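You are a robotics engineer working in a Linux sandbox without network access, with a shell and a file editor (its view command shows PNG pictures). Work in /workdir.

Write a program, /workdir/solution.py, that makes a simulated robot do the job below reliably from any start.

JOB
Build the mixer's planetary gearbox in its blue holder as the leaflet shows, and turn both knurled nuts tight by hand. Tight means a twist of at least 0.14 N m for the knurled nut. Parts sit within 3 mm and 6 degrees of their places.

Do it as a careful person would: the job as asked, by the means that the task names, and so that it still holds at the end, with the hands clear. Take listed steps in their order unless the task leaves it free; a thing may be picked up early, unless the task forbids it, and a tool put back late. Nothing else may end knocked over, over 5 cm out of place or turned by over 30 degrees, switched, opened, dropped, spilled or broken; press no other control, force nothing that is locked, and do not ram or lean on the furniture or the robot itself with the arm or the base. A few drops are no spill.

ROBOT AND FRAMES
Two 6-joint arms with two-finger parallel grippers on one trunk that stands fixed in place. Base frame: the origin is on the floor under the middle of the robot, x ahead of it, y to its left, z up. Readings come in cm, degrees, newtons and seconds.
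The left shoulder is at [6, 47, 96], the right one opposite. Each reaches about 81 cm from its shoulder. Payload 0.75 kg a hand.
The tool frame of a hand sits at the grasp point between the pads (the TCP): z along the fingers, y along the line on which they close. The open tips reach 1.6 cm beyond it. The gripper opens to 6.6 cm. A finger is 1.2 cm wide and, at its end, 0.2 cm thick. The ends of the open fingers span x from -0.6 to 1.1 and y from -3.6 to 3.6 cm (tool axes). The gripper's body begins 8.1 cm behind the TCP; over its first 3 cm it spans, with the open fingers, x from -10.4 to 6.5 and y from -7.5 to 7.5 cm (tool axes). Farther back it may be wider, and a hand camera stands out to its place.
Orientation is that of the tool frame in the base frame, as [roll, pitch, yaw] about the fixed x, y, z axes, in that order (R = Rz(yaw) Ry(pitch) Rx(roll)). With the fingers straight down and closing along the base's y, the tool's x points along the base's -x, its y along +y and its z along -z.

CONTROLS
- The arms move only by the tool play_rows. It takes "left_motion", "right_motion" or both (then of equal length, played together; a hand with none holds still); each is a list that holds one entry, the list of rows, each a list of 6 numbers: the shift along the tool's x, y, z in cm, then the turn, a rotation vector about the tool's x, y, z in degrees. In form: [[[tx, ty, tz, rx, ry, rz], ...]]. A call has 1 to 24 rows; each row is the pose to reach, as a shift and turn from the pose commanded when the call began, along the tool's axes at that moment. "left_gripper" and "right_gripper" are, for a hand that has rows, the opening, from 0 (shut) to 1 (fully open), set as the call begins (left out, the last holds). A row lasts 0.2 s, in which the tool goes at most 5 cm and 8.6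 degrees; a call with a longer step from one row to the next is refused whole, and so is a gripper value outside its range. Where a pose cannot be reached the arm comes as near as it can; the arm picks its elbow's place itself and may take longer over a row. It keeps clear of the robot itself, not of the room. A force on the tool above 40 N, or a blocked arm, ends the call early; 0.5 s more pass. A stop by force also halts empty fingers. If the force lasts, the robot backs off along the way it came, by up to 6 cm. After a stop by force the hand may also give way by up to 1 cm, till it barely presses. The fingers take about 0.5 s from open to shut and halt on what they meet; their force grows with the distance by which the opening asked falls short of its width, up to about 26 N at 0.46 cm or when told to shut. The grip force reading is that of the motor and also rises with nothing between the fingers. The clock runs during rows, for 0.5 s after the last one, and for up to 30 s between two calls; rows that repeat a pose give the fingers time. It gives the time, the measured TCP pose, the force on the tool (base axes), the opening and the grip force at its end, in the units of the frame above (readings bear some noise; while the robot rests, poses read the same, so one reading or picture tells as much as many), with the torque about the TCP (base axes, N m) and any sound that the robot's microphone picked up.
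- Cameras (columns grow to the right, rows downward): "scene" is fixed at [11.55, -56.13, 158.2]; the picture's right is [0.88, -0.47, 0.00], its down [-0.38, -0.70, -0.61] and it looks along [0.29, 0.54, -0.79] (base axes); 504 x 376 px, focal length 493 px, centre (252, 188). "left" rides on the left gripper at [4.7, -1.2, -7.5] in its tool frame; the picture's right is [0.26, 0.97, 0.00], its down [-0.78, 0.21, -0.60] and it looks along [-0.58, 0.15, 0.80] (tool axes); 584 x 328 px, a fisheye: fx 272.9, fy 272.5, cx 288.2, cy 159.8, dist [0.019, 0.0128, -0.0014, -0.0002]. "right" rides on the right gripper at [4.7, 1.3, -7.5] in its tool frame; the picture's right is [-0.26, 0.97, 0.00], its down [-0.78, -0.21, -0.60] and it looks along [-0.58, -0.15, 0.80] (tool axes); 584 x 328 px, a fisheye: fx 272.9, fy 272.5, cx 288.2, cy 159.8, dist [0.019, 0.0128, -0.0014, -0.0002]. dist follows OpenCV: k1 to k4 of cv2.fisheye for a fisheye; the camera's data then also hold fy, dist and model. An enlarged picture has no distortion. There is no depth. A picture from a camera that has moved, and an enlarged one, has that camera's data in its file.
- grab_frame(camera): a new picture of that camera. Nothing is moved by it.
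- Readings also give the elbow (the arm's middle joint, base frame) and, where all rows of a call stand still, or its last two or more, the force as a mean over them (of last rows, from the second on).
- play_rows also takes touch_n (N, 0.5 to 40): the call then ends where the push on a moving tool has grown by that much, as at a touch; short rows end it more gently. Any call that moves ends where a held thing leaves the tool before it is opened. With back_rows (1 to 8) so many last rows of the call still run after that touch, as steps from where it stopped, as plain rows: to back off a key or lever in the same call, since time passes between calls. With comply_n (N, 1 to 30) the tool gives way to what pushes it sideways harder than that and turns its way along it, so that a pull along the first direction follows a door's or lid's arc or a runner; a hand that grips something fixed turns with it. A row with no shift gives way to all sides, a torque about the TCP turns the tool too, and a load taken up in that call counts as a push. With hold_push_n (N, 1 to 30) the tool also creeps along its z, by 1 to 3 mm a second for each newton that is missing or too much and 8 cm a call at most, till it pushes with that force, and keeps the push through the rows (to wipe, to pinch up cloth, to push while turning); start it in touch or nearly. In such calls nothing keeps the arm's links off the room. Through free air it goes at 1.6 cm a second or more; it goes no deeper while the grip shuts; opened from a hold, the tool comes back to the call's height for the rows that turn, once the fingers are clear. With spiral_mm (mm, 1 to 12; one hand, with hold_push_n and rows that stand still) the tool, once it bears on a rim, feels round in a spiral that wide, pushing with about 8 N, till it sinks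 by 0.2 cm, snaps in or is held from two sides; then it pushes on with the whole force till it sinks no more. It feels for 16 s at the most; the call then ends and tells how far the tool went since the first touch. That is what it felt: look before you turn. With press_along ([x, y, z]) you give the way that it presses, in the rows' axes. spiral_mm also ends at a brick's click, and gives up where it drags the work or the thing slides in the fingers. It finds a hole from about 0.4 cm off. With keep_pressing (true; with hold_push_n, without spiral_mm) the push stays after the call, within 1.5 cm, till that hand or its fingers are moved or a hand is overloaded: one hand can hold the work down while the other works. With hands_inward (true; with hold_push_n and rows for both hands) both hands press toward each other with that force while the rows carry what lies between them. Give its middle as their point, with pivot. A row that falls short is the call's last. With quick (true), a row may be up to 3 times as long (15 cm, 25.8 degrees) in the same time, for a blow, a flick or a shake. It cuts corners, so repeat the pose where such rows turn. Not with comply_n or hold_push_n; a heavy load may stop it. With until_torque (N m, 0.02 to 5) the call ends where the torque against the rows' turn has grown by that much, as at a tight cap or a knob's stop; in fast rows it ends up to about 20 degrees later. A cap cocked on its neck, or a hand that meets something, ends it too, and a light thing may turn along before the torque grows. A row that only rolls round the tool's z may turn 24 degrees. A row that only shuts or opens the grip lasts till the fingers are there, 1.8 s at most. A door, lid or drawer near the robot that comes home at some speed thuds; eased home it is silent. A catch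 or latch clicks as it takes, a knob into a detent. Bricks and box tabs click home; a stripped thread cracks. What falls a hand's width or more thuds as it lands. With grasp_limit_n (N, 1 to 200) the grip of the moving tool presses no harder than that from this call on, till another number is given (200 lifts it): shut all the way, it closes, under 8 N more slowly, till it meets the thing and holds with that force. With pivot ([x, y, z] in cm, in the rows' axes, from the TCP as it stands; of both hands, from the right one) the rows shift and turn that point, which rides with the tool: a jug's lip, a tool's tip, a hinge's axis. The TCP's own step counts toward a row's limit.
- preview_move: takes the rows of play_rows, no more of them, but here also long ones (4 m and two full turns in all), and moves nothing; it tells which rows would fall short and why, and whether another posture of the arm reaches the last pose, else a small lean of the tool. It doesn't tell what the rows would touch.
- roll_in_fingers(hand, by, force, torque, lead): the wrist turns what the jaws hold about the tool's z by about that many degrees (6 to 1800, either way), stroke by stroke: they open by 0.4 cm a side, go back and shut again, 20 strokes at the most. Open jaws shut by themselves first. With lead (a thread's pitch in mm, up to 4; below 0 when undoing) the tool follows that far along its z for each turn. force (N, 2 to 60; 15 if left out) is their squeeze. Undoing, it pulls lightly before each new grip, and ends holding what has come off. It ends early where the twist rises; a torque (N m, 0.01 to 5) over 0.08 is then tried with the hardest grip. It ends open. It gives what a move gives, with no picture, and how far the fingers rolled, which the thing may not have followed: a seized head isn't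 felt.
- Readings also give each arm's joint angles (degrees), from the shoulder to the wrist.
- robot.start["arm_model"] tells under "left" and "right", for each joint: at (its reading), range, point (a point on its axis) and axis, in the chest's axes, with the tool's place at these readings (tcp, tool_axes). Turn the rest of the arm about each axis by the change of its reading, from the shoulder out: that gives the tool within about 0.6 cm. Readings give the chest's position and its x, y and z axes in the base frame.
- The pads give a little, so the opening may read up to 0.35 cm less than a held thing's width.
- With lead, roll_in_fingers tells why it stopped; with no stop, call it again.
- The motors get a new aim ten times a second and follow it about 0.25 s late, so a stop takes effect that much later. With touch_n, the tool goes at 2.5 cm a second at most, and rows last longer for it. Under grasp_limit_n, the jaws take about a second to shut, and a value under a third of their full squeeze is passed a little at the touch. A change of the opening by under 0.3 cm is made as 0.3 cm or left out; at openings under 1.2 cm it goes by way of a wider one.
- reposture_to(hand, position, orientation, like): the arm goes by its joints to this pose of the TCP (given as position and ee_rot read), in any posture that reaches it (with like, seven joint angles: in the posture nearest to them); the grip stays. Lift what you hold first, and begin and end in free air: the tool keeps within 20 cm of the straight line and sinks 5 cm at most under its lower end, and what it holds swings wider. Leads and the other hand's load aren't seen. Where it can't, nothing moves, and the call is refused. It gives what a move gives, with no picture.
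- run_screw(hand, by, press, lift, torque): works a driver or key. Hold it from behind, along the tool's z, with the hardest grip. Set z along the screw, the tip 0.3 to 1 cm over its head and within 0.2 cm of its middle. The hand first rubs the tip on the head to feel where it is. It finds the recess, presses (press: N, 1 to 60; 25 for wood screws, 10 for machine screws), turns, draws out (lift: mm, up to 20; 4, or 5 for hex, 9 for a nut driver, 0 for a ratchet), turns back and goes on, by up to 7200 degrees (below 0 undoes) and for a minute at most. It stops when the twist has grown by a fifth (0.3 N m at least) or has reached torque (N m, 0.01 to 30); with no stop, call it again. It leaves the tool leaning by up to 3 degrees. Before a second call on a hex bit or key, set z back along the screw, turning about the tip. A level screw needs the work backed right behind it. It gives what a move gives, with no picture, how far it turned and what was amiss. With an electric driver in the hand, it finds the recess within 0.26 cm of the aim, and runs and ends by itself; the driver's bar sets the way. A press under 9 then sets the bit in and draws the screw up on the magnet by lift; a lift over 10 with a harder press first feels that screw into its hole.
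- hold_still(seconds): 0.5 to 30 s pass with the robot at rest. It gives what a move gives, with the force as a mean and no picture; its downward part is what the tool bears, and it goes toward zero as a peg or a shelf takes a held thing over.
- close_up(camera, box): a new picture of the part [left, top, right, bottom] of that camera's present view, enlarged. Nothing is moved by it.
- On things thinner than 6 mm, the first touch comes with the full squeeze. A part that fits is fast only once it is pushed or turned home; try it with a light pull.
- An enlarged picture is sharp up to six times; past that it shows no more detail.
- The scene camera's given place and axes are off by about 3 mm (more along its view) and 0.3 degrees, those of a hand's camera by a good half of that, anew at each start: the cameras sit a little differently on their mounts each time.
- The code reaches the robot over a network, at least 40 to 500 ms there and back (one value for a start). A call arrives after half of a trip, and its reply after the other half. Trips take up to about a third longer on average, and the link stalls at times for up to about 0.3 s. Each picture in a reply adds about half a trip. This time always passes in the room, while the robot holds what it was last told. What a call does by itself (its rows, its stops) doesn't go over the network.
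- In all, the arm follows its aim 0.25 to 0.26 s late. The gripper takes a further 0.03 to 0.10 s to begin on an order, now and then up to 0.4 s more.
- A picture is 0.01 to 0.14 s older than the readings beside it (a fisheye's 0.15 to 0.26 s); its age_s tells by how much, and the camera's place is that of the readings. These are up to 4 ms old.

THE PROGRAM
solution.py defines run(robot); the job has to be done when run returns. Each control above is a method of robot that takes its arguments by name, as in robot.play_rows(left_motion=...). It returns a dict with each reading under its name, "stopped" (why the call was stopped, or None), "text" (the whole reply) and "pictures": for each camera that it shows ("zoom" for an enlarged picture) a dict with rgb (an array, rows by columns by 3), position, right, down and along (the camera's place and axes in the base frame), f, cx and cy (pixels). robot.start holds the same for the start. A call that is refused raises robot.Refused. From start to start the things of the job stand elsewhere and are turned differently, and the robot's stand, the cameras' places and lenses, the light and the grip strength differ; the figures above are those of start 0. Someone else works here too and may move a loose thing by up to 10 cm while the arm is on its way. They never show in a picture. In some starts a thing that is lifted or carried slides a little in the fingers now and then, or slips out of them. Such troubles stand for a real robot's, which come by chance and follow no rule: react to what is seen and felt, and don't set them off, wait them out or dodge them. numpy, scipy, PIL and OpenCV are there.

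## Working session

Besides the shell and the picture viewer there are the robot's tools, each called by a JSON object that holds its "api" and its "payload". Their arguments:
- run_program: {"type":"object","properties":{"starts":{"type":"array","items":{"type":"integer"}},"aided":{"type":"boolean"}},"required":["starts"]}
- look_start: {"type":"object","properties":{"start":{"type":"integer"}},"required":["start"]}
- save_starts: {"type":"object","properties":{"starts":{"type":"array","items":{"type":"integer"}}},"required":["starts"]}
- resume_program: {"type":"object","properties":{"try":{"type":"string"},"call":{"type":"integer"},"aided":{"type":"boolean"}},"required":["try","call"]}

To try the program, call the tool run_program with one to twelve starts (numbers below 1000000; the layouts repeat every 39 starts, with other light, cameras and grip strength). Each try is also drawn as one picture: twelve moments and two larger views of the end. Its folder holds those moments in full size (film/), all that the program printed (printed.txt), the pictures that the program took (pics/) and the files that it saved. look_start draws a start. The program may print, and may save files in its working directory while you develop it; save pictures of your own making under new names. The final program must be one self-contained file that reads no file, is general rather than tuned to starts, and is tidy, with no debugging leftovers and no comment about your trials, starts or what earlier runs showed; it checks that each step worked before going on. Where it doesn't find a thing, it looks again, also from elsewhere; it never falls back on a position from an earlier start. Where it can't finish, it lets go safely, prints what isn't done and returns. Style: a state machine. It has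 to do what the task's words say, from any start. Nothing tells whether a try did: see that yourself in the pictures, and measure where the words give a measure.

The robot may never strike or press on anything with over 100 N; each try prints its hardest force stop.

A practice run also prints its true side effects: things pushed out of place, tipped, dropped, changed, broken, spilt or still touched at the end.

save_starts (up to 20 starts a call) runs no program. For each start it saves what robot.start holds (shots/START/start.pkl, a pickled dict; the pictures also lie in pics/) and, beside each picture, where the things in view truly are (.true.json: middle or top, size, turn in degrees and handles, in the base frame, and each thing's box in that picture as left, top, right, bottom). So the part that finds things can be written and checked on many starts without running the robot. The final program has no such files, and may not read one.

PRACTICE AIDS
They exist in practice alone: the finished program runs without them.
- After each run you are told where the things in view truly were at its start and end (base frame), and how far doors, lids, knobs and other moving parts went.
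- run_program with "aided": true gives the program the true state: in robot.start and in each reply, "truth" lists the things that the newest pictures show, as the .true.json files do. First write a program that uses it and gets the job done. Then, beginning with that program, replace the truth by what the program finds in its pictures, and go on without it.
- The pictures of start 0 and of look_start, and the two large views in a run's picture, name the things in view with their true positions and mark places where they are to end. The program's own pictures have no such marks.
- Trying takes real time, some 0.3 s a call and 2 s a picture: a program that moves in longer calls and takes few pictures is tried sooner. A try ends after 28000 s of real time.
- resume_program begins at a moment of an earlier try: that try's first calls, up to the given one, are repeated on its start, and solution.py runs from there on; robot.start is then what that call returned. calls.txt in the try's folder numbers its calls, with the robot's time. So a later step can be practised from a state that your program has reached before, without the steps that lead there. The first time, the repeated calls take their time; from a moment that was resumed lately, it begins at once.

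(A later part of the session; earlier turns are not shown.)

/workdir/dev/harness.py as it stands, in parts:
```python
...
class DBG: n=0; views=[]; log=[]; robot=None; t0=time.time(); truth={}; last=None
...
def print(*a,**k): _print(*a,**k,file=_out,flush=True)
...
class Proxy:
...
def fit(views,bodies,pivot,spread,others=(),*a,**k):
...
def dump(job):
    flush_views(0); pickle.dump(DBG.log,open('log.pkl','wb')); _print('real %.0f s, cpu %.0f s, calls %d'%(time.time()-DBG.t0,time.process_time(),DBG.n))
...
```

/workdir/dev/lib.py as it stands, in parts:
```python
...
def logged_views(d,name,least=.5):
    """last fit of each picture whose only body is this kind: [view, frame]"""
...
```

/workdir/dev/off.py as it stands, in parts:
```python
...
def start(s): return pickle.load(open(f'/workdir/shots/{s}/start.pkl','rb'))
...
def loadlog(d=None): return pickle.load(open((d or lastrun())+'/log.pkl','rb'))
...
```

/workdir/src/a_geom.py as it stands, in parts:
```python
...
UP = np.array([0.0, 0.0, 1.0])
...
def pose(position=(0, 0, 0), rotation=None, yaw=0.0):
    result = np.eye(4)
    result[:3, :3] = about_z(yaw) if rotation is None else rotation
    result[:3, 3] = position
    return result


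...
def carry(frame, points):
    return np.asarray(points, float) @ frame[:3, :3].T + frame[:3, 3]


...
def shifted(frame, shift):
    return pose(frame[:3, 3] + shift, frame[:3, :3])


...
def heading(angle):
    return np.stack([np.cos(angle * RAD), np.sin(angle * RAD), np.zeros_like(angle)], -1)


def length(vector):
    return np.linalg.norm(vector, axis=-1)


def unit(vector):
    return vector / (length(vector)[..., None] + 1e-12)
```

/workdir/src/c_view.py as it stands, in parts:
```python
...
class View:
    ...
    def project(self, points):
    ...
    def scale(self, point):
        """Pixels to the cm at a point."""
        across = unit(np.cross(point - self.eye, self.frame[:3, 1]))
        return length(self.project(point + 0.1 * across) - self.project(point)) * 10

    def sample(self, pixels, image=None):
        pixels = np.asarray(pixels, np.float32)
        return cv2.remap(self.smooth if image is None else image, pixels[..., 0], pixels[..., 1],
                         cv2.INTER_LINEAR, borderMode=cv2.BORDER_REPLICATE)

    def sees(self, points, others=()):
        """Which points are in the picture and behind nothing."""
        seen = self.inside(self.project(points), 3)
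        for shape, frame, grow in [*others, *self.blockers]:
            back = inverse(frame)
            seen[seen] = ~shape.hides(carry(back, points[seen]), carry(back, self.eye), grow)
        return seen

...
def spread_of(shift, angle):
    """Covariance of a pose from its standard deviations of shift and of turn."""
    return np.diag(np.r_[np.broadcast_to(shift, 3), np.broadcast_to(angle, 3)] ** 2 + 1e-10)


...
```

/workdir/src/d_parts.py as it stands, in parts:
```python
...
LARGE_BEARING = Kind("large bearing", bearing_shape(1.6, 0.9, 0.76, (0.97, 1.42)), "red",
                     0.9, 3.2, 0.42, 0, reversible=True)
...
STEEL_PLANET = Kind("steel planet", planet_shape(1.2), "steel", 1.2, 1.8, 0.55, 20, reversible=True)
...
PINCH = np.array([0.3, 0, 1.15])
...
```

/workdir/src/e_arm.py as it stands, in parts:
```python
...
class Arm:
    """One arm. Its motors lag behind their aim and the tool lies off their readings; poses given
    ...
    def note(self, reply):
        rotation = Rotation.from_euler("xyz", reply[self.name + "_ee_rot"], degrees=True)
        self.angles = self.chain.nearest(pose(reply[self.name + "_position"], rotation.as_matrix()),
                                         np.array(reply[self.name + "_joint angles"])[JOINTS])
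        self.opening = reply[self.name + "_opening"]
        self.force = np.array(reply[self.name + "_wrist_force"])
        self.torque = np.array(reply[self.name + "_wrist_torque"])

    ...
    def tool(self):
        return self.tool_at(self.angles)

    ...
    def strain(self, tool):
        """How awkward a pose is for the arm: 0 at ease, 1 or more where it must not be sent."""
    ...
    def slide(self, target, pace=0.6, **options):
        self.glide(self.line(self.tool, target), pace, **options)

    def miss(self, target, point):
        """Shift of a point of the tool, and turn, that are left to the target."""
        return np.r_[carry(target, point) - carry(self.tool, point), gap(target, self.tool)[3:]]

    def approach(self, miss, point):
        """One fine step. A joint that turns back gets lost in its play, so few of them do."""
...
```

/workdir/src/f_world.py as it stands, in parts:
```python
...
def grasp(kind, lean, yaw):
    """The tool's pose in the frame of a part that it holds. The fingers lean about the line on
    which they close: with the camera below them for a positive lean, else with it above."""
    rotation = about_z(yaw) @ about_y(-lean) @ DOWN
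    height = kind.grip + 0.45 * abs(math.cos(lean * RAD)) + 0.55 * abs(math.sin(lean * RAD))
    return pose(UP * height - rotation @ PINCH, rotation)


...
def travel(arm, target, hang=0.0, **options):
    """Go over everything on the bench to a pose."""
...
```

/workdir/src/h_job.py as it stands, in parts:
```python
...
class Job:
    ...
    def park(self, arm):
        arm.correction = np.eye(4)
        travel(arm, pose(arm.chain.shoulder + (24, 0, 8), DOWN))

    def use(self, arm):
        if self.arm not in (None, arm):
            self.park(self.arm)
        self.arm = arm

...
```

```bash
cd /workdir; cat > /tmp/a.py <<'E'
exec(open('/workdir/dev/lib.py').read())
np.set_printoptions(precision=2,suppress=True,linewidth=200)
L=loadlog('runs/021_start1')
for l in L:
    if 'drive' in l and 103<=l['drive']<=139:
        print(l['drive'],'q0',l['q0'],'lead0',l['lead0'],'dq',l['q']-l['q0'],'lead',l['lead'])
    if 'name' in l and l['n'] in (133,135,136): print(l['args'], l['r'].get('left_wrist_torque'),l['r'].get('left_joint angles'))
print([l['lag'] for l in L if 'drive' in l and l['drive']==133])
E
python3 /tmp/a.py
```

```text
103 q0 [ 40.99  29.55 101.62 -27.52  48.19 -78.78] lead0 [ 0.08 -0.9  -0.37 -1.05  0.12  0.86] dq [ 11.61  24.71 -57.22  31.34  13.11 238.92] lead [-0.08  0.52 -0.41  0.   -0.01  0.08]
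105 q0 [ 52.54  54.54  43.85   3.71  61.77 160.21] lead0 [-0.02  0.24  0.14  0.11 -0.48  0.02] dq [ 0.32  1.99  3.87 -0.91 -6.46 -0.31] lead [-0.06  0.32  0.03  0.12 -0.1  -0.17]
106 q0 [ 52.86  56.53  47.72   2.8   55.31 159.9 ] lead0 [-0.06  0.32  0.03  0.12 -0.1  -0.17] dq [-0.    0.32 -0.03 -0.45 -0.13 -0.07] lead [-0.05  0.18  0.07  0.09 -0.28 -0.11]
107 q0 [ 52.86  56.85  47.69   2.36  55.17 159.83] lead0 [-0.05  0.18  0.07  0.09 -0.28 -0.11] dq [-0.04  0.4  -0.45  0.24  0.02 -0.08] lead [-0.01 -0.23  0.52 -0.15 -0.54 -0.03]
109 q0 [ 52.78  57.37  46.98   2.49  55.5  159.77] lead0 [ 0.03 -0.34  0.77 -0.04 -0.84 -0.05] dq [ 0.06 -0.07  0.24 -0.35 -0.27  0.06] lead [-0.   -0.26  0.65  0.13 -0.78 -0.25]
110 q0 [ 52.84  57.29  47.22   2.14  55.23 159.83] lead0 [-0.   -0.26  0.65  0.13 -0.78 -0.25] dq [0. 0. 0. 0. 0. 0.] lead [ 0.01 -0.26  0.7   0.1  -0.89 -0.33]
111 q0 [ 52.84  57.29  47.22   2.14  55.23 159.83] lead0 [ 0.01 -0.26  0.7   0.1  -0.89 -0.33] dq [-0.   -0.07  0.18  0.42 -0.24 -0.7 ] lead [ 0.03 -0.19  0.58 -0.35 -0.77  0.28]
112 q0 [ 52.83  57.22  47.4    2.55  54.99 159.14] lead0 [ 0.03 -0.19  0.58 -0.35 -0.77  0.28] dq [ 0.01  0.02  0.43 -0.52 -0.53  0.1 ] lead [ 0.02 -0.22  0.19 -0.07 -0.3   0.18]
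113 q0 [ 52.85  57.24  47.84   2.03  54.45 159.24] lead0 [ 0.02 -0.22  0.19 -0.07 -0.3   0.18] dq [ 0.02 -0.01  0.03 -0.13 -0.06  0.1 ] lead [ 0.02 -0.2   0.15  0.06 -0.32  0.08]
114 q0 [ 52.87  57.23  47.87   1.9   54.4  159.34] lead0 [ 0.02 -0.2   0.15  0.06 -0.32  0.08] dq [-0.04  0.11 -0.54  0.05  0.35 -0.05] lead [ 0.09 -0.31  0.7   0.01 -0.72  0.13]
115 q0 [ 52.83  57.34  47.33   1.96  54.74 159.29] lead0 [ 0.09 -0.31  0.7   0.01 -0.72  0.13] dq [-0.    0.04 -0.09 -0.    0.04 -0.  ] lead [ 0.14 -0.35  0.88  0.01 -0.76  0.13]
116 q0 [ 52.83  57.38  47.24   1.95  54.78 159.29] lead0 [ 0.14 -0.35  0.88  0.01 -0.76  0.13] dq [ 0.08  0.01  0.36 -0.04 -0.15  0.16] lead [ 0.11 -0.36  0.64  0.05 -0.61 -0.03]
117 q0 [ 52.9   57.39  47.6    1.92  54.63 159.45] lead0 [ 0.11 -0.36  0.64  0.05 -0.61 -0.03] dq [ 0.03  0.01 -0.3  -0.06  0.38  0.06] lead [ 0.08 -0.37  0.39  0.11 -0.42 -0.09]
118 q0 [ 52.93  57.4   47.3    1.85  55.01 159.51] lead0 [ 0.08 -0.37  0.39  0.11 -0.42 -0.09] dq [ 0.   -0.02 -0.01 -0.    0.02  0.  ] lead [ 0.08 -0.36  0.22  0.09 -0.25 -0.09]
119 q0 [ 52.93  57.39  47.29   1.85  55.04 159.51] lead0 [ 0.08 -0.36  0.22  0.09 -0.25 -0.09] dq [ 0.01  0.02 -0.05 -0.    0.04  0.01] lead [ 0.08 -0.37  0.13  0.06 -0.13 -0.1 ]
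120 q0 [ 52.94  57.4   47.24   1.85  55.07 159.52] lead0 [ 0.08 -0.37  0.13  0.06 -0.13 -0.1 ] dq [ 0.03 -0.08 -0.18 -0.02  0.26  0.04] lead [ 0.05 -0.29  0.18  0.05 -0.24 -0.14]
121 q0 [ 52.97  57.32  47.06   1.83  55.33 159.56] lead0 [ 0.05 -0.29  0.18  0.05 -0.24 -0.14] dq [-0.03  0.06 -0.12  0.12  0.1  -0.09] lead [ 0.08  0.21  0.2  -0.16 -0.34 -0.05]
122 q0 [ 52.94  57.38  46.95   1.96  55.42 159.47] lead0 [ 0.08  0.21  0.2  -0.16 -0.34 -0.05] dq [ 0.01  0.38 -0.27 -0.09  0.07  0.03] lead [ 0.07  0.    0.39 -0.18 -0.41 -0.08]
123 q0 [ 52.95  57.76  46.67   1.87  55.5  159.5 ] lead0 [ 0.07  0.    0.39 -0.18 -0.41 -0.08] dq [-0.05  0.07 -0.02  0.06 -0.14 -0.07] lead [ 0.11  0.14  0.35 -0.32 -0.27 -0.01]
124 q0 [ 52.9   57.83  46.65   1.93  55.36 159.43] lead0 [ 0.11  0.14  0.35 -0.32 -0.27 -0.01] dq [ 0.02  0.42 -0.62 -0.22  0.66  0.1 ] lead [ 0.09 -0.18  0.97 -0.1  -0.93 -0.12]
125 q0 [ 52.93  58.26  46.03   1.71  56.02 159.54] lead0 [ 0.09 -0.18  0.97 -0.1  -0.93 -0.12] dq [ 0.04  0.03  0.04 -0.07 -0.42  0.01] lead [ 0.07  0.2   0.81 -0.03 -0.51 -0.13]
126 q0 [ 52.96  58.29  46.07   1.64  55.6  159.55] lead0 [ 0.07  0.2   0.81 -0.03 -0.51 -0.13] dq [-0.01 -0.    0.07  0.05 -0.16 -0.02] lead [ 0.09  0.21  0.75 -0.08 -0.18 -0.11]
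127 q0 [ 52.96  58.29  46.14   1.68  55.44 159.52] lead0 [ 0.09  0.21  0.75 -0.08 -0.18 -0.11] dq [-0.05  0.05 -0.28 -0.01  0.77  0.01] lead [ 0.14  0.16  1.03 -0.07 -0.73 -0.12]
128 q0 [ 52.91  58.33  45.86   1.67  56.21 159.54] lead0 [ 0.14  0.16  1.03 -0.07 -0.73 -0.12] dq [-0.01  0.02 -0.04  0.    0.02 -0.01] lead [ 0.18  0.29  0.94 -0.07 -0.75 -0.11]
129 q0 [ 52.9   58.35  45.82   1.68  56.23 159.53] lead0 [ 0.18  0.29  0.94 -0.07 -0.75 -0.11] dq [ 0.03  0.21 -0.44 -0.06  0.32  0.05] lead [ 0.2   0.22  1.26 -0.01 -1.08 -0.16]
130 q0 [ 52.93  58.57  45.38   1.62  56.55 159.58] lead0 [ 0.2   0.22  1.26 -0.01 -1.08 -0.16] dq [ 0.03  0.12 -0.09 -0.04 -0.15 -0.03] lead [ 0.2   0.2   1.31  0.03 -0.92 -0.13]
131 q0 [ 52.96  58.69  45.28   1.58  56.4  159.55] lead0 [ 0.2   0.2   1.31  0.03 -0.92 -0.13] dq [-0.02 -0.17  0.49  0.11 -0.63 -0.24] lead [ 0.22  0.56  0.75 -0.08 -0.3   0.53]
132 q0 [ 52.94  58.52  45.77   1.68  55.77 159.31] lead0 [ 0.22  0.56  0.75 -0.08 -0.3   0.53] dq [ 0. -0.  0.  0. -0. -0.] lead [ 0.23  0.7   0.75 -0.08 -0.3   0.73]
{'left_motion': [[[0.9307932538008217, -0.6567480543215609, -1.4077451095890865, 0.8094126253339775, 1.412744580254634, 0.41026860358457273]]]} [0.0, 0.08, 0.02] [52.9, 58.4, 0.0, 45.7, 1.6, 55.9, 159.2]
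133 q0 [ 52.94  58.52  45.77   1.68  55.77 159.31] lead0 [ 0.23  0.7   0.75 -0.08 -0.3   0.73] dq [ 0.   -0.1   0.07 -0.12 -0.01  0.07] lead [-0.02 -0.25 -0.16 -0.23  0.01  0.21]
{'left_motion': [[[0.0, 0.0, 0.0, 0.0, 0.0, 0.0]]], 'grasp_limit_n': 200, 'left_gripper': 0.7272727272727274} [0.08, 0.2, -0.01] [52.4, 58.4, 0.0, 45.7, 1.5, 55.6, 159.3]
{'left_motion': [[[0.5063569447174956, -0.8522220934380655, -1.0699196282038628, 0.7084732587568262, 1.0134431818114873, -0.2822638941385518], [0.5292560738202923, -0.8596008780492781, -1.1379311518341382, 0.7102549962140081, 1.0129623996014774, -0.28549580315975354], [0.5845259173904935, -0.8774040038129414, -1.3032538437009862, 0.7128483187788159, 1.0130320809291697, -0.493367483008406], [0.6706321478550308, -0.905121042599248, -1.5641955284357607, 0.7198111786011324, 1.0111582484295862, -0.505871886508912], [0.7573959181181635, -0.9330770196977483, -1.8248341325683413, 0.7267500751028252, 1.009304506803153, -0.5186410873202093], [0.8315415182135553, -0.9569653682009402, -2.0487761352282376, 0.7327525486163151, 1.0077024915873385, -0.5297451921701642], [0.8730512167082907, -0.970331269594503, -2.1755295215453714, 0.7361818130068303, 1.0067851817466265, -0.5360578733398303], [0.8825894388570035, -0.9734017172175129, -2.2047983958690054, 0.7369769160084608, 1.0065722895891003, -0.5375183995700115]]]} [-0.14, -0.07, -0.02] [52.5, 58.2, 0.0, 44.1, 1.4, 57.7, 159.6]
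136 q0 [ 52.41  58.4   45.66   1.52  55.72 159.2 ] lead0 [ 0.52 -0.24  0.02 -0.18  0.06  0.38] dq [ 0.05 -0.13 -1.66 -0.19  2.09  0.44] lead [-0.06 -1.99  0.87 -0.21 -0.53  0.15]
137 q0 [ 52.46  58.27  44.     1.33  57.81 159.64] lead0 [-0.06 -1.99  0.87 -0.21 -0.53  0.15] dq [-0.06 -2.28 -2.86  0.01  5.58 -0.  ] lead [-0.01 -2.18  0.89 -0.37 -0.97  0.45]
[array([-0.16, -1.21, -0.24, -0.49, -0.1 ,  0.08])]
```

View /workdir/v/a.png

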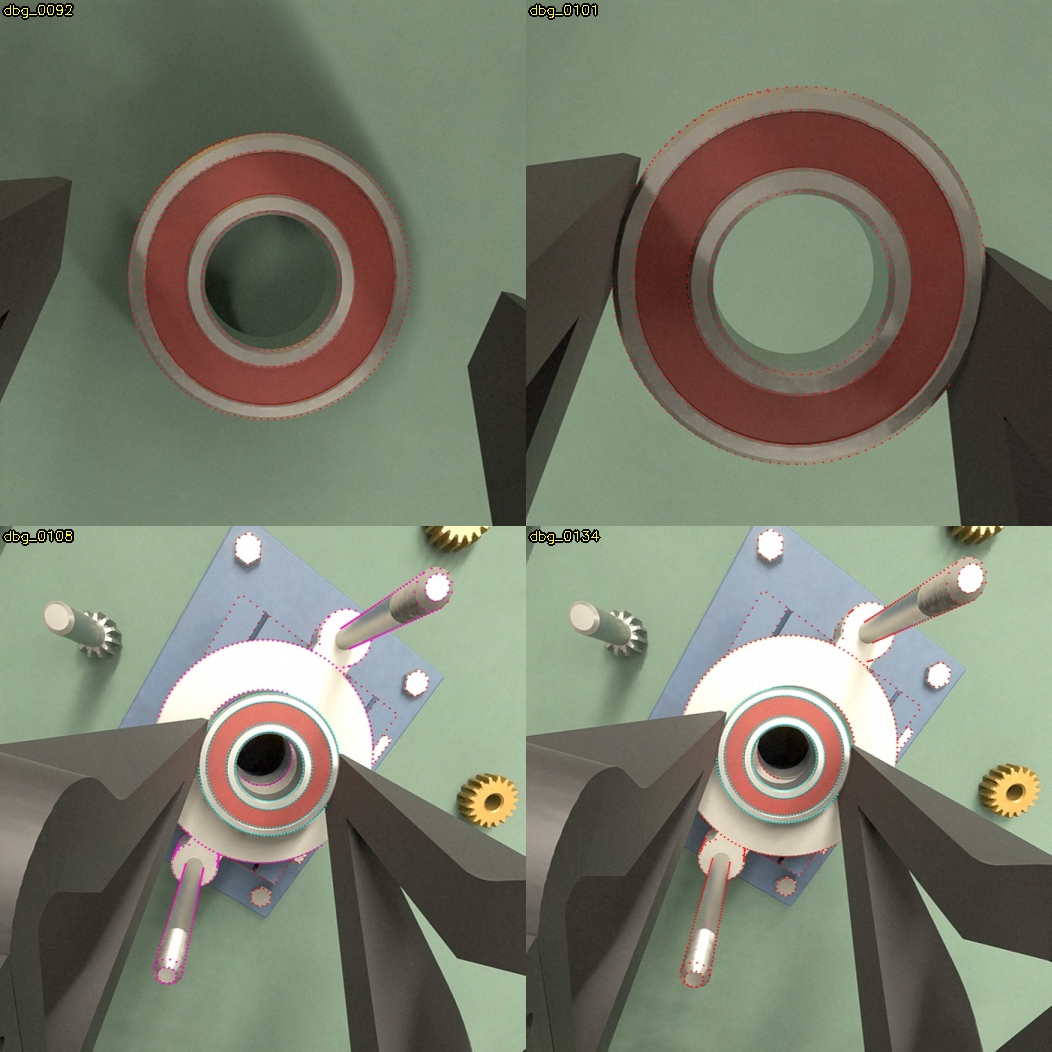

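```bash
cd /workdir; cat > /tmp/a.py <<'E'
exec(open('/workdir/dev/lib.py').read())
np.set_printoptions(precision=3,suppress=True,linewidth=200)
d='runs/021_start1'
obs=logged_views(d,'LARGE_BEARING',.3)
for v,T in obs:
    print('pic',v.n,'dist %.2f'%length(v.eye-T[:3,3]),'scale %.0f'%v.scale(T[:3,3]),v.rgb.shape)
    # radial profile about the fitted axis on the top face
    r=np.arange(.55,1.8,.01); a=np.arange(0,360,6.)
    P=carry(T,(heading(a)[:,None]*r[None,:,None]+UP*.9).reshape(-1,3)); px=v.project(P).reshape(len(a),len(r),2)
    S=v.sample(px); g=length(np.diff(S,axis=1)); ok=v.sees(P).reshape(len(a),len(r))[:,1:]
    g=(g*ok).sum(0)/(ok.sum(0)+1e-9); rr=r[1:]-.005
    pk=[i for i in range(1,len(g)-1) if g[i]>g[i-1] and g[i]>=g[i+1] and g[i]>2.5]
    print('   edges',[('%.3f'%(rr[i]+.005*(g[i-1]-g[i+1])/(g[i-1]-2*g[i]+g[i+1])),int(g[i])) for i in pk])
    for dz in(-.3,0,.3):
        ray=unit(v.eye-carry(T,UP*.9)); F=shifted(T,ray*dz)
        f=fit([v],[(LARGE_BEARING.shape,F)],carry(F,UP*.45),spread_of(.4,.01),reach=.15)
        print('   from',dz,'->',((f.motion@F)[:3,3]-T[:3,3])@ray,f.match,np.sqrt(f.spread[2,2]))
E
python3 /tmp/a.py
```

```text
pic 89 dist 14.12 scale 62 (584, 584, 3)
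   edges [('0.688', 2), ('0.770', 17), ('0.826', 19), ('0.968', 23), ('1.461', 24), ('1.597', 18), ('1.644', 11)]
   from -0.3 -> 0.0814673555143361 0.6040830836296082 0.0163422497013815
   from 0 -> 0.07983526738737856 0.6114440423647562 0.01628545627873667
   from 0.3 -> 0.0568765446884618 0.6484777371088664 0.01624417182716328
pic 92 dist 11.52 scale 91 (584, 584, 3)
   edges [('0.750', 15), ('0.803', 16), ('0.956', 20), ('1.426', 21), ('1.558', 7), ('1.599', 13)]
   from -0.3 -> -0.03735986265052428 0.6606787170796674 0.008499688081808798
   from 0 -> -0.013952619353530543 0.6474717338854561 0.008607164816261517
   from 0.3 -> -0.03544416453299897 0.656343833828459 0.008620772566008341
pic 101 dist 10.69 scale 119 (584, 584, 3)
   edges [('0.577', 5), ('0.631', 2), ('0.657', 2), ('0.674', 2), ('0.752', 19), ('0.804', 11), ('0.940', 15), ('0.966', 18), ('1.416', 36), ('1.560', 11), ('1.603', 25), ('1.681', 2)]
   from -0.3 -> 0.0006328466768327219 0.6790535898551949 0.007038416298393174
   from 0 -> 0.0007808621947340663 0.6737481204641832 0.007038747547206972
   from 0.3 -> 0.00014948449975436297 0.6756659366700263 0.007055196662099146
pic 104 dist 10.75 scale 65 (584, 584, 3)
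   edges [('0.601', 15), ('0.786', 31), ('0.965', 32), ('1.427', 40), ('1.556', 20), ('1.596', 26), ('1.706', 4), ('1.759', 4)]
   from -0.3 -> -0.001370808853589389 0.8180796461793967 0.010590723109673973
   from 0 -> -0.0012992799704891818 0.8137408807183482 0.01054550176169939
   from 0.3 -> 0.00045028215932417677 0.8190954991842161 0.010524310935123609
pic 108 dist 10.76 scale 45 (584, 584, 3)
   edges [('0.597', 7), ('0.661', 5), ('0.786', 36), ('0.948', 32), ('1.431', 37), ('1.556', 23), ('1.593', 24), ('1.631', 7), ('1.685', 9)]
   from -0.3 -> 0.01151128737615175 0.8304202911683491 0.015688623954098566
   from 0 -> 0.012254816249016044 0.8336501829113279 0.01563340390630649
   from 0.3 -> 0.013516170148782938 0.827829715013504 0.015694477477719813
pic 134 dist 10.77 scale 43 (584, 584, 3)
   edges [('0.589', 6), ('0.614', 6), ('0.653', 5), ('0.684', 6), ('0.786', 33), ('0.954', 30), ('1.434', 36), ('1.567', 22), ('1.711', 11)]
   from -0.3 -> -0.0033805956976503226 0.8613947829459807 0.016345342726410864
   from 0 -> -0.0014750749375064642 0.861375180871738 0.016333878347829744
   from 0.3 -> -0.0014015968615730245 0.8583966704175683 0.01634145441026051
pic 139 dist 16.36 scale 47 (584, 584, 3)
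   edges [('0.570', 2), ('0.655', 15), ('0.776', 19), ('0.838', 14), ('0.968', 16), ('1.279', 6), ('1.397', 16), ('1.442', 15), ('1.502', 5), ('1.617', 15), ('1.702', 13), ('1.744', 13)]
   from -0.3 -> 0.02795800562915148 0.5454983858938288 0.02666686119321381
   from 0 -> 0.4644311863657363 0.6295230211295808 0.023779193480322768
   from 0.3 -> 0.4895746067872205 0.6135628115497529 0.024296203387399497
```

```bash
cd /workdir; cat > /tmp/a.py <<'E'
exec(open('/workdir/dev/lib.py').read())
for d in sorted(glob.glob('runs/0[12]*')):
    try: L=loadlog(d)
    except Exception: continue
    last={}
    for l in L:
        if 'name' not in l: continue
        r=l['r']
        for x in r.get('truth') or []:
            if x['name'] in('steel planet gear','bronze planet gear','knurled nut'): continue
            c=np.array(x['centre']); k=x['name']
            if k in last and length(c-last[k])>1 and abs(c[2]-last[k][2])<.2 and x.get('foot_top_z',[99])[0]<74.3:
                print(d,l['n'],l['name'],k,last[k],c,r.get('left_position'),r.get('right_position'),r.get('time_s'))
            last[k]=c
E
python3 /tmp/a.py; sed -n 28,45p runs/021_start2/notes.txt | cut -c1-200; grep -h -i -E "moved|someone|slid|slip" runs/*/printed.txt | head
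```

```text
runs/016_start1 219 play_rows output carrier [36.3  2.  75.6] [38.6  7.1 75.6] [30.75, 47.37, 104.18] [42.45, -4.23, 85.41] 312.5
runs/021_start2 92 play_rows large ball bearing [29.2 11.4 74.4] [33.5  8.9 74.4] [29.56, 10.58, 79.08] [28.85, -47.12, 104.22] 182.1
90: [45.13  1.04 76.4 ]
   truth [45.1, 0.5, 80.2] [76.4, 83.9] tilt 0 seat z 76.40
== large bearing left -10 0 290 0.2594824815871035
93: locate large bearing 0.03 [ 0.33 -1.2   0.36 -0.02 -0.01  0.  ]
96: locate large bearing 0.02 [-0.05 -0.28  0.04 -0.01 -0.05  0.  ]
101: at [-0.03 -0.02 -0.03  0.17  0.22  0.3 ]
103: opening 0.00
104: lifted [-0.1   0.03 -0.21  0.13  0.3  -0.13] [ 1.2 -1.1 -4.9] 0.00
106: grip 0.02 [ 0.12 -0.02  0.06  0.08  0.21  0.  ]
109: gearbox 0.80 339 [-0.08  0.   -0.06 -0.22  0.02 -0.08]
109: grip 0.07 [ 0.04 -0.02  0.06 -0.72 -0.02  0.  ]
109: refit housing 0.88 236 [-0.   -0.   -0.   -0.   -0.    0.06]
109: miss [-0.26 -0.1  -4.6   0.55 -0.05 -0.15]
114: gearbox 0.77 339 [ 0.02 -0.01 -0.03 -0.    0.01 -0.1 ]
114: grip 0.31 [-0.09 -0.01 -0.06 -1.21  0.06 -0.  ]
114: refit housing 0.83 266 [ 0.    0.   -0.    0.   -0.   -0.02]
114: miss [ 0.14 -0.02 -0.23  1.16 -0.06  0.24]
126: down 0.21/0.08 0.18/0.11 0.14/0.09 0.10/0.13 0.01/0.17 -0.04/0.12 -0.04/0.10 -0.09/0.05 -0.17/0.11 -0.34/0.17 pushed 0 left 0.01
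refused it found no way there; nothing moved
refused it found no way there; nothing moved
refused it found no way there; nothing moved
    arm.slide(shifted(arm.tool, UP * 5), 0.5)
  File "solution.py", line 769, in slide
```

```bash
cd /workdir; cat >> dev/lib.py <<'E'
def radial(v,T,z,r0,r1,at=(0,0),least=4,a=np.arange(0,360,4.)):
    r=np.arange(r0,r1,.008)
    P=carry(T,(heading(a)[:,None]*r[None,:,None]+[*at,z]).reshape(-1,3)); px=v.project(P).reshape(len(a),len(r),2)
    S=v.sample(px); g=length(np.diff(S,axis=1)); ok=v.sees(P).reshape(len(a),len(r))[:,1:]
    g=(g*ok).sum(0)/(ok.sum(0)+1e-9); rr=r[1:]-.004
    pk=[i for i in range(1,len(g)-1) if g[i]>g[i-1] and g[i]>=g[i+1] and g[i]>least]
    return ' '.join('%.3f(%d)'%(rr[i]+.004*(g[i-1]-g[i+1])/(g[i-1]-2*g[i]+g[i+1]),g[i]) for i in pk)
E
cat > /tmp/a.py <<'E'
exec(open('/workdir/dev/lib.py').read())
d='runs/020_start2'
for name,z,r0,r1 in (('STEEL_PLANET',1.2,.2,1.1),('OUTPUT_CARRIER',4.85,1.9,2.3),('TALL_RING',2,2.1,3),('BLACK_CARRIER',1.77,1.9,2.3),('HOUSING',2.6,1.5,3)):
    print(name)
    for v,T in logged_views(d,name,.4)[:5]:
        print('  ',v.n,'d %.1f s %.0f'%(length(v.eye-T[:3,3]),v.scale(T[:3,3])),radial(v,T,z,r0,r1))
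E
python3 /tmp/a.py; ls runs/020_start2/dbg* | tr '\n' ' ' | sed 's/runs.020_start2.dbg_//g'; grep -n "locate\|grip" runs/020_start2/printed.txt | awk '{print $1,$2,$3,$4,$5,$6,$7,$8,$9}' | cut -c1-60 | grep -A1 locate | head -60
```

```text
STEEL_PLANET
   205 d 14.0 s 81 0.304(24) 0.380(24) 0.733(9) 0.802(4) 0.859(4) 0.917(7)
   208 d 12.0 s 127 0.295(21) 0.315(19) 0.380(34) 0.732(11) 0.799(5) 0.864(6) 0.918(6)
   216 d 10.8 s 146 0.291(14) 0.325(15) 0.381(41) 0.733(14) 0.776(4) 0.804(6) 0.866(5) 0.918(6) 0.967(6) 0.988(5)
   219 d 10.8 s 58 0.323(14) 0.380(19) 0.737(5) 0.917(5) 0.987(8) 1.035(4) 1.051(4)
   222 d 10.8 s 47 0.259(7) 0.312(9) 0.380(15) 0.737(4) 0.914(4) 0.986(6)
OUTPUT_CARRIER
   141 d 18.8 s 38 2.102(18) 2.140(12)
   144 d 15.3 s 45 2.103(22) 2.149(10)
   153 d 14.0 s 56 2.103(25) 2.150(18)
   156 d 14.0 s 49 2.104(7) 2.151(20)
   169 d 14.0 s 48 2.104(7) 2.152(18)
TALL_RING
   348 d 14.4 s 32 2.801(12)
   351 d 12.0 s 37 2.801(14)
   361 d 10.7 s 44 2.325(4) 2.802(17)
   364 d 10.7 s 49 2.112(4) 2.224(4) 2.259(5) 2.320(9) 2.416(4) 2.801(23)
   366 d 10.7 s 46 2.258(4) 2.272(4) 2.324(7) 2.415(4) 2.763(5) 2.802(19)
BLACK_CARRIER
   399 d 15.4 s 49 2.102(7) 2.150(21)
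   402 d 12.5 s 66 2.105(8) 2.149(27)
HOUSING
   47 d 19.3 s 29 1.651(5) 1.704(4) 2.755(9) 2.774(9)
   50 d 12.5 s 30 1.607(5) 1.622(5) 1.733(4) 2.648(4) 2.667(4) 2.679(4) 2.694(4) 2.719(4) 2.740(4) 2.768(4)
   60 d 11.2 s 34 1.584(5) 1.747(4) 2.640(4) 2.664(4) 2.682(4) 2.718(4) 2.787(4)
   63 d 11.1 s 69 1.552(5) 1.642(4) 1.734(9) 2.647(6) 2.664(6) 2.748(7) 2.805(10)
   73 d 11.1 s 46 1.567(4) 1.733(6) 2.671(5) 2.692(5) 2.701(5) 2.725(5) 2.755(5) 2.812(6)
0004.jpg 0006.jpg 0009.jpg 0011.jpg 0013.jpg 0016.jpg 0018.jpg 0019.jpg 0023.jpg 0026.jpg 0029.jpg 0031.jpg 0033.jpg 0036.jpg 0038.jpg 0039.jpg 0043.jpg 0047.jpg 0050.jpg 0060.jpg 0063.jpg 0073.jpg 0090.jpg 0094.jpg 0097.jpg 0100.jpg 0111.jpg 0114.jpg 0118.jpg 0133.jpg 0137.jpg 0141.jpg 0144.jpg 0153.jpg 0156.jpg 0169.jpg 0198.jpg 0202.jpg 0205.jpg 0208.jpg 0216.jpg 0219.jpg 0222.jpg 0231.jpg 0235.jpg 0237.jpg 0240.jpg 0248.jpg 0250.jpg 0253.jpg 0265.jpg 0269.jpg 0271.jpg 0274.jpg 0286.jpg 0288.jpg 0292.jpg 0304.jpg 0308.jpg 0311.jpg 0314.jpg 0322.jpg 0325.jpg 0329.jpg 0340.jpg 0344.jpg 0348.jpg 0351.jpg 0361.jpg 0364.jpg 0366.jpg 0391.jpg 0395.jpg 0399.jpg 0402.jpg 8:47: locate housing 0.76 [-0.01 0.46 0.02 0.1 -0.06
9:50: locate housing 0.68 [ 0.04 -0.02 0.08 0.02
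12:60: grip 0.67 [-0.05 0.08 0.05 0.53 -0.11 0.01]
--
27:97: locate large bearing 0.81 [-0.11 0.42 -0.25 0.31
28:100: locate large bearing 0.74 [ 0. 0.01 0.03
31:111: grip 0.74 [0.01 0.02 0.04 0.19 0.01 0.
--
48:141: locate output carrier 0.88 [ 0.45 0.57 -0.23
49:144: locate output carrier 0.83 [ 0.01 -0.08 0.1
52:153: grip 0.81 [ 0.16 0.03 0.19 -0.46 -1.52
--
69:205: locate steel planet 0.72 [ 0.14 0.09 0.03
70:208: locate steel planet 0.73 [-0.01 -0. 0.01 -0.03
73:216: grip 0.76 [-0.07 -0.12 0.18 -0.28 -0.67 -0.09]
--
90:237: locate steel planet 0.79 [ 0.2 0.25 -0.29
91:240: locate steel planet 0.37 [-0. -0. -0.02 0.1
94:248: grip 0.77 [-0.03 -0.02 0.21 0.4 1.05 -0.5
--
111:271: locate steel planet 0.88 [ 0.28 0.29 -0.34
112:274: locate steel planet 0.70 [ 0.02 0.02 0.12
115:286: grip 0.80 [-0.05 0.01 0.24 0.42 0.64 1.03]
--
132:311: locate steel planet 0.63 [ 0.33 0.56 0.08
133:314: locate steel planet 0.69 [ 0.03 0.01 -0.04
136:322: grip 0.68 [-0.08 -0.01 0.1 -0.1 0.26 -0.13]
--
153:348: locate tall black ring gear 0.83 [-0.3 0.41
154:351: locate tall black ring gear 0.82 [ 0.02
157:361: grip 0.76 [ 0.05 -0.03 0.01 -0.28 0.09
--
174:399: locate black planet carrier 0.92 [ 0.34 0.59
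175:402: locate black planet carrier 0.91 [-0.02 0.02 0.01
```

```bash
cd /workdir; cat dev/t2.py; cat > /tmp/a.py <<'E'
exec(open('/workdir/dev/lib.py').read())
np.set_printoptions(precision=2,suppress=True,linewidth=200)
# creep: reading at a move's end against the next still call
for d in ('runs/020_start2','runs/021_start1','runs/021_start2'):
    L=[l for l in loadlog(d) if 'name' in l and l['name']=='play_rows']
    for a,b in zip(L,L[1:]):
        for s in('left','right'):
            m=b['args'].get(s+'_motion'); 
            if m and len(m[0])==1 and max(map(abs,m[0][0]))<1e-6 and s+'_motion' in a['args'] and len(a['args'][s+'_motion'][0])>1:
                print(d[-10:],b['n'],len(a['args'][s+'_motion'][0]),np.array(b['r'][s+'_position'])-a['r'][s+'_position'],'open',a['r'][s+'_opening'],b['r'][s+'_opening'],'dt %.1f'%(b['r']['time_s']-a['r']['time_s']))
E
python3 /tmp/a.py | head -50
```

```text
from scipy.optimize import lsq_linear
def rates_at(arm,point):
    rates = arm.chain.rates(arm.angles + arm.offsets)
    rates[:3] += np.cross(rates[3:].T * RAD, arm.tool[:3, :3] @ point).T
    return rates
def cart(gain,rg,rows=(0.7,1),lift=False):
    def f(arm,m):
        J=rates_at(arm,PINCH); ch=np.linalg.solve(J,m*[gain,gain,.85,rg,rg,rg]); lead=arm.lead
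        if ch[1]>.02: lead[1]=max(lead[1],arm.lag[1]+PLAY[1]-.4)
        arm.drive([arm.angles+lead+s*ch for s in rows])
    return f
def ratchet(gain,pen):
    def f(arm,m):
        J=rates_at(arm,PINCH); W=np.array([50,50,12,2,2,1.]); A=np.vstack([J*W[:,None],np.eye(6)*1.5]); b=np.r_[m*W*[gain,gain,.85,.4,.4,.4],np.zeros(6)]
        side=np.where(arm.play>PLAY/2,1,-1); best=None
        for fl in itertools.product((1,-1),repeat=5):
            fl=np.array([fl[0],1,*fl[1:]]); s=side*fl; s[1]=1
            x,r=nnls(A*s,b); c=r*r+pen*((fl<0)*[1,0,1.5,.5,1,.05]).sum()
            if best is None or c<best[0]: best=c,x*s,fl
        _,ch,fl=best; lead=arm.lead+(fl<0)*np.sign(ch)*PLAY*.6
        if ch[1]>.02: lead[1]=max(arm.lead[1],arm.lag[1]+PLAY[1]-.4)
        arm.play=np.where(np.abs(ch)>.01,PLAY*(ch>0),arm.play)
        arm.drive([arm.angles+lead+s*ch for s in (.7,1)])
    return f
from scipy.optimize import nnls
V={'now':lambda arm,m:arm.approach(m,PINCH),'c.4':cart(.4,.15),'c.8':cart(.8,.15),'c.6hold':cart(.6,.15,(1,1,1,1)),'r.6':ratchet(.6,2),'r.9':ratchet(.9,4)}
def run(robot):
    DBG.robot=robot=Proxy(robot); job=Job(robot); rng=np.random.default_rng(int(robot.start['left_position'][0]*100))
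    try:
        for arm in job.arms: job.park(arm)
        E={k:[] for k in V}
        for arm in job.arms:
          job.use(arm)
          for trial in range(3):
            while True:
                p=np.array([rng.uniform(42,54),rng.uniform(-12,12),91]); lean=rng.choice([-30,-20,-10,10,25])
                T=pose(p)@grasp(STEEL_PLANET,lean,rng.uniform(0,360))
                if arm.strain(T)<.6 and arm.strain(shifted(T,UP*-12))<.8: break
            T=shifted(T,-UP*5)
            for name,f in V.items():
                travel(arm,shifted(T,UP*4)); arm.slide(shifted(T,UP*1.3),.4); R=[]
                for k in range(20):
                    m=arm.miss(shifted(T,-UP*.5),PINCH); R.append((-m[2]-.5,length(m[:2]),length(m[3:])))
                    if m[2]>-.1: break
                    m[2]=-.2; f(arm,m)
                E[name].append(np.array(R))
        pickle.dump(E,open('E.pkl','wb'))
    except Exception: traceback.print_exc()
    finally: dump(job)
020_start2 48 24 [ 0.   -0.01  0.01] open 6.59 6.59 dt 1.4
020_start2 57 2 [ 0.13 -0.13 -0.04] open 6.59 5.54 dt 1.8
020_start2 91 2 [-0.06 -0.21 -0.63] open 5.5 6.1 dt 1.9
020_start2 93 11 [ 0.   -0.07  0.14] open 6.1 6.59 dt 1.2
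020_start2 98 3 [-0.03 -0.01 -0.04] open 6.59 4.78 dt 1.8
020_start2 108 2 [ 0.    0.01 -0.01] open 4.78 3.14 dt 2.2
020_start2 134 2 [-0.02 -0.03  0.01] open 3.07 3.68 dt 1.6
020_start2 136 10 [ 0.06 -0.03  0.27] open 3.68 6.58 dt 1.1
020_start2 142 24 [ 0.01  0.01 -0.04] open 6.59 5.9 dt 1.7
020_start2 150 2 [-0.1  -0.03 -0.15] open 5.9 4.26 dt 2.1
020_start2 199 2 [0.24 0.12 0.  ] open 4.19 4.78 dt 1.6
020_start2 201 10 [ 0.19 -0.05  0.39] open 4.8 6.59 dt 1.2
020_start2 206 17 [-0.04 -0.01 -0.04] open 6.59 3.39 dt 1.6
020_start2 213 2 [-0.16  0.02 -0.16] open 3.39 1.68 dt 2.2
020_start2 232 2 [ 0.01  0.   -0.02] open 1.62 2.32 dt 1.6
020_start2 234 8 [0.03 0.   0.16] open 2.32 6.59 dt 1.2
020_start2 238 16 [-0.03  0.03 -0.08] open 6.59 3.39 dt 1.7
020_start2 245 2 [0.32 0.21 0.03] open 3.39 1.63 dt 2.2
020_start2 266 2 [ 0.   -0.01 -0.06] open 1.6 2.3 dt 2.1
020_start2 268 8 [ 0.04 -0.01  0.1 ] open 2.3 6.59 dt 1.7
020_start2 272 20 [-0.01 -0.05 -0.05] open 6.59 3.39 dt 1.7
020_start2 283 2 [-0.17 -0.01 -0.06] open 3.39 1.66 dt 2.3
020_start2 305 2 [ 0.08 -0.04 -0.06] open 1.6 2.3 dt 1.9
020_start2 307 8 [0.03 0.01 0.23] open 2.3 6.59 dt 1.1
020_start2 319 2 [ 0.05 -0.04 -0.12] open 3.39 1.68 dt 2.4
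020_start2 341 2 [ 0.04 -0.05 -0.03] open 1.62 2.34 dt 1.6
020_start2 343 8 [0.07 0.16 0.3 ] open 2.32 6.59 dt 1.2
020_start2 349 20 [ 0.02 -0.02  0.  ] open 6.58 6.58 dt 1.4
020_start2 358 2 [-0.02  0.01 -0.02] open 6.58 5.57 dt 1.8
020_start2 392 2 [-0.01  0.   -0.15] open 5.54 6.13 dt 1.6
020_start2 394 9 [0.03 0.02 0.07] open 6.13 6.59 dt 1.1
020_start2 400 2 [-0.07 -0.03 -0.21] open 6.59 5.9 dt 1.5
020_start2 410 2 [0.01 0.09 0.07] open 5.9 4.22 dt 2.6
021_start1 49 3 [0. 0. 0.] open 6.61 6.61 dt 0.9
021_start1 57 2 [ 0.03  0.   -0.01] open 6.61 5.56 dt 1.6
021_start1 84 9 [0.02 0.   0.08] open 6.61 6.61 dt 0.8
021_start1 90 4 [-0.04  0.02 -0.14] open 6.61 4.79 dt 1.1
021_start1 97 2 [-0.07 -0.02 -0.06] open 4.79 3.11 dt 1.7
021_start1 138 8 [ 0.06 -0.06  0.26] open 4.79 6.58 dt 1.0
021_start2 48 24 [ 0.01  0.03 -0.08] open 6.59 6.59 dt 1.5
021_start2 57 2 [ 0.03 -0.04  0.02] open 6.59 5.54 dt 1.8
021_start2 89 9 [ 0.02 -0.02  0.04] open 6.59 6.59 dt 1.0
021_start2 94 2 [ 0.    0.   -0.04] open 6.59 4.78 dt 1.6
021_start2 102 2 [-0.01 -0.04 -0.1 ] open 4.78 0.0 dt 3.6
021_start2 132 8 [ 0.03 -0.01  0.26] open 4.78 6.58 dt 1.1
```

```bash
cd /workdir; cat > dev/t3.py <<'E'
DW=[0]
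_dd=Arm.drive
def _d2(s,path,**k): return _dd(s,list(path)+[path[-1]]*DW[0],**k)
Arm.drive=_d2
def trace(arm,name):
    p0=arm.tool[:3,3]; out=[]; t0=None
    for k in range(5):
        r=DBG.robot.hold_still(seconds=.5); arm.note(r); out.append(arm.tool[:3,3]-p0); t0=t0 or r['time_s']
    print(name,'dt %.1f'%((r['time_s']-t0)/4),*out)
def run(robot):
    DBG.robot=robot=Proxy(robot); job=Job(robot); rng=np.random.default_rng(int(robot.start['left_position'][0]*100))
    try:
        for arm in job.arms: job.park(arm)
        E={k:[] for k in (0,3,8)}
        for arm in job.arms:
          job.use(arm)
          for trial in range(2):
            while True:
                p=np.array([rng.uniform(42,54),rng.uniform(-12,12),91]); lean=rng.choice([-30,-20,-10,10,25])
                T=pose(p)@grasp(STEEL_PLANET,lean,rng.uniform(0,360))
                if arm.strain(T)<.6 and arm.strain(shifted(T,UP*-12))<.8: break
            T=shifted(T,-UP*5); DW[0]=0
            if trial==0:
                travel(arm,shifted(T,UP*4)); trace(arm,'travel'); arm.slide(shifted(T,UP*1.3),.4); trace(arm,'down')
                for k in range(2):
                    m=arm.miss(T,PINCH); m[2]=-.2; arm.approach(m,PINCH); trace(arm,'step')
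                arm.slide(shifted(T,UP*4),.4); trace(arm,'up')
            for dw in E:
                DW[0]=dw
                travel(arm,shifted(T,UP*4)); arm.slide(shifted(T,UP*1.3),.4); R=[]
                for k in range(20):
                    m=arm.miss(shifted(T,-UP*.5),PINCH); R.append((-m[2]-.5,length(m[:2]),length(m[3:])))
                    if m[2]>-.1: break
                    m[2]=-.2; arm.approach(m,PINCH)
                E[dw].append(np.array(R))
            DW[0]=0
        pickle.dump(E,open('E.pkl','wb'))
    except Exception: traceback.print_exc()
    finally: dump(job)
E
./mk harness t3
```

```text
(no output)
```

{"api": "run_program", "payload": {"starts": [1,2,3]}}

```text
start 1: the program ran to its end; ended at 379 s after 220 calls; force stops 0; side effects: none; picture: runs/022_start1/film.png
truly, at the start (base frame, cm): gearbox housing middle [35.1, 2.9, 77.8], turned -102.0 degrees; large ball bearing middle [44.6, 24.8, 74.4], turned -134.0 degrees; output carrier middle [37.1, -40.6, 77.0], turned 153.0 degrees; black planet carrier middle [48.2, -28.5, 77.3], turned -90.0 degrees; motor pinion middle [51.2, -4.5, 75.9], turned 167.0 degrees; steel planet gear middle [29.9, -7.4, 74.6], turned -117.0 degrees; steel planet gear middle [36.7, -24.3, 74.6], turned 77.0 degrees; steel planet gear middle [39.8, -32.7, 74.6], turned -87.0 degrees; steel planet gear middle [26.6, -16.4, 74.6], turned -68.0 degrees; bronze planet gear middle [36.6, -7.6, 74.5], turned 61.0 degrees; bronze planet gear middle [34.7, -11.9, 74.5], turned -2.0 degrees; bronze planet gear middle [43.7, -13.8, 74.5], turned 20.0 degrees; tall black ring gear middle [32.6, 23.1, 75.0], turned -164.0 degrees; short bronze ring gear middle [40.2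, 13.6, 74.7], turned -173.0 degrees; gearbox end cover middle [53.7, 24.8, 74.8], turned 125.0 degrees; small ball bearing middle [58.0, -35.4, 74.4], turned 52.0 degrees
truly, at the end (base frame, cm): gearbox housing middle [35.1, 2.9, 77.8], turned -102.0 degrees; large ball bearing middle [44.6, 24.8, 74.4], turned -134.0 degrees; output carrier middle [37.1, -40.6, 77.0], turned 153.0 degrees; black planet carrier middle [48.2, -28.5, 77.3], turned -90.0 degrees; motor pinion middle [51.2, -4.5, 75.9], turned 167.0 degrees; steel planet gear middle [29.9, -7.4, 74.6], turned -117.0 degrees; steel planet gear middle [36.7, -24.3, 74.6], turned 77.0 degrees; steel planet gear middle [39.8, -32.7, 74.6], turned -87.0 degrees; steel planet gear middle [26.6, -16.4, 74.6], turned -68.0 degrees; bronze planet gear middle [36.6, -7.6, 74.5], turned 61.0 degrees; bronze planet gear middle [34.7, -11.9, 74.5], turned -2.0 degrees; bronze planet gear middle [43.7, -13.8, 74.5], turned 20.0 degrees; tall black ring gear middle [32.6, 23.1, 75.0], turned -164.0 degrees; short bronze ring gear middle [40.2, 13.6, 74.7], turned -173.0 degrees; gearbox end cover middle [53.7, 24.8, 74.8], turned 125.0 degrees; small ball bearing middle [58.0, -35.4, 74.4], turned 52.0 degrees
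real 196 s, cpu 4 s, calls 220

start 2: the program ran to its end; ended at 415 s after 218 calls; force stops 0; side effects: none; picture: runs/022_start2/film.png
truly, at the start (base frame, cm): gearbox housing middle [33.2, 3.2, 77.8], turned -26.0 degrees; large ball bearing middle [29.2, 11.4, 74.4], turned -5.0 degrees; output carrier middle [40.3, -39.1, 77.0], turned -105.0 degrees; black planet carrier middle [50.6, -20.8, 77.3], turned -91.0 degrees; motor pinion middle [32.6, -14.4, 75.9], turned 102.0 degrees; steel planet gear middle [29.4, -12.3, 74.6], turned 110.0 degrees; steel planet gear middle [32.7, -17.9, 74.6], turned 177.0 degrees; steel planet gear middle [33.7, -29.1, 74.6], turned -140.0 degrees; steel planet gear middle [45.1, -30.5, 74.6], turned -1.0 degrees; bronze planet gear middle [38.4, -4.5, 74.5], turned -172.0 degrees; bronze planet gear middle [31.8, -6.4, 74.5], turned 99.0 degrees; bronze planet gear middle [44.9, -18.7, 74.5], turned 14.0 degrees; tall black ring gear middle [35.6, 29.0, 75.0], turned -100.0 degrees; short bronze ring gear middle [38.1, 16.5, 74.7], turned -124.0 degrees; gearbox end cover middle [59.2, 29.8, 74.8], turned -164.0 degrees; small ball bearing middle [61.1, -27.5, 74.4], turned 13.0 degrees
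truly, at the end (base frame, cm): gearbox housing middle [33.2, 3.2, 77.8], turned -26.0 degrees; large ball bearing middle [29.2, 11.4, 74.4], turned -5.0 degrees; output carrier middle [40.3, -39.1, 77.0], turned -105.0 degrees; black planet carrier middle [50.6, -20.8, 77.3], turned -91.0 degrees; motor pinion middle [32.6, -14.4, 75.9], turned 102.0 degrees; steel planet gear middle [29.4, -12.3, 74.6], turned 110.0 degrees; steel planet gear middle [32.7, -17.9, 74.6], turned 177.0 degrees; steel planet gear middle [33.7, -29.1, 74.6], turned -140.0 degrees; steel planet gear middle [45.1, -30.5, 74.6], turned -1.0 degrees; bronze planet gear middle [38.4, -4.5, 74.5], turned -172.0 degrees; bronze planet gear middle [31.8, -6.4, 74.5], turned 99.0 degrees; bronze planet gear middle [44.9, -18.7, 74.5], turned 14.0 degrees; tall black ring gear middle [35.6, 29.0, 75.0], turned -100.0 degrees; short bronze ring gear middle [38.1, 16.5, 74.7], turned -124.0 degrees; gearbox end cover middle [59.2, 29.8, 74.8], turned -164.0 degrees; knurled nut middle [42.7, -8.1, 74.9], turned 34.0 degrees
real 205 s, cpu 4 s, calls 218

start 3: the program ran to its end; ended at 372 s after 213 calls; force stops 0; side effects: none; picture: runs/022_start3/film.png
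truly, at the start (base frame, cm): gearbox housing middle [40.9, 34.7, 77.8], turned 89.0 degrees; large ball bearing middle [40.5, 24.4, 74.4], turned -5.0 degrees; output carrier middle [39.6, -23.3, 77.0], turned -163.0 degrees; black planet carrier middle [54.9, -8.8, 77.3], turned -88.0 degrees; motor pinion middle [37.6, 11.6, 76.8], turned 41.0 degrees; steel planet gear middle [33.3, 0.0, 74.6], turned -71.0 degrees; steel planet gear middle [36.7, 7.9, 74.6], turned -83.0 degrees; steel planet gear middle [45.0, -21.8, 74.6], turned 159.0 degrees; steel planet gear middle [36.2, -16.2, 74.6], turned -98.0 degrees; bronze planet gear middle [37.4, 11.6, 74.5], turned -123.0 degrees; bronze planet gear middle [44.8, -0.6, 74.5], turned 16.0 degrees; bronze planet gear middle [41.0, -8.2, 74.5], turned -99.0 degrees; tall black ring gear middle [49.5, 39.3, 75.0], turned -99.0 degrees; short bronze ring gear middle [53.0, 27.1, 74.7], turned 166.0 degrees; gearbox end cover middle [60.8, 38.0, 74.8], turned -94.0 degrees; small ball bearing middle [40.8, 2.4, 74.4], turned -18.0 degrees
truly, at the end (base frame, cm): gearbox housing middle [40.9, 34.7, 77.8], turned 89.0 degrees; large ball bearing middle [40.5, 24.4, 74.4], turned -5.0 degrees; output carrier middle [39.6, -23.3, 77.0], turned -163.0 degrees; black planet carrier middle [54.9, -8.8, 77.3], turned -88.0 degrees; motor pinion middle [37.6, 11.6, 76.8], turned 41.0 degrees; steel planet gear middle [33.3, 0.0, 74.6], turned -71.0 degrees; steel planet gear middle [36.7, 7.9, 74.6], turned -83.0 degrees; steel planet gear middle [45.0, -21.8, 74.6], turned 159.0 degrees; steel planet gear middle [36.2, -16.2, 74.6], turned -98.0 degrees; bronze planet gear middle [37.4, 11.6, 74.5], turned -123.0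 degrees; bronze planet gear middle [44.8, -0.6, 74.5], turned 16.0 degrees; bronze planet gear middle [41.0, -8.2, 74.5], turned -99.0 degrees; tall black ring gear middle [49.5, 39.3, 75.0], turned -99.0 degrees; short bronze ring gear middle [53.0, 27.1, 74.7], turned 166.0 degrees; gearbox end cover middle [60.8, 38.0, 74.8], turned -94.0 degrees; small ball bearing middle [40.8, 2.4, 74.4], turned -18.0 degrees
real 193 s, cpu 4 s, calls 213
```

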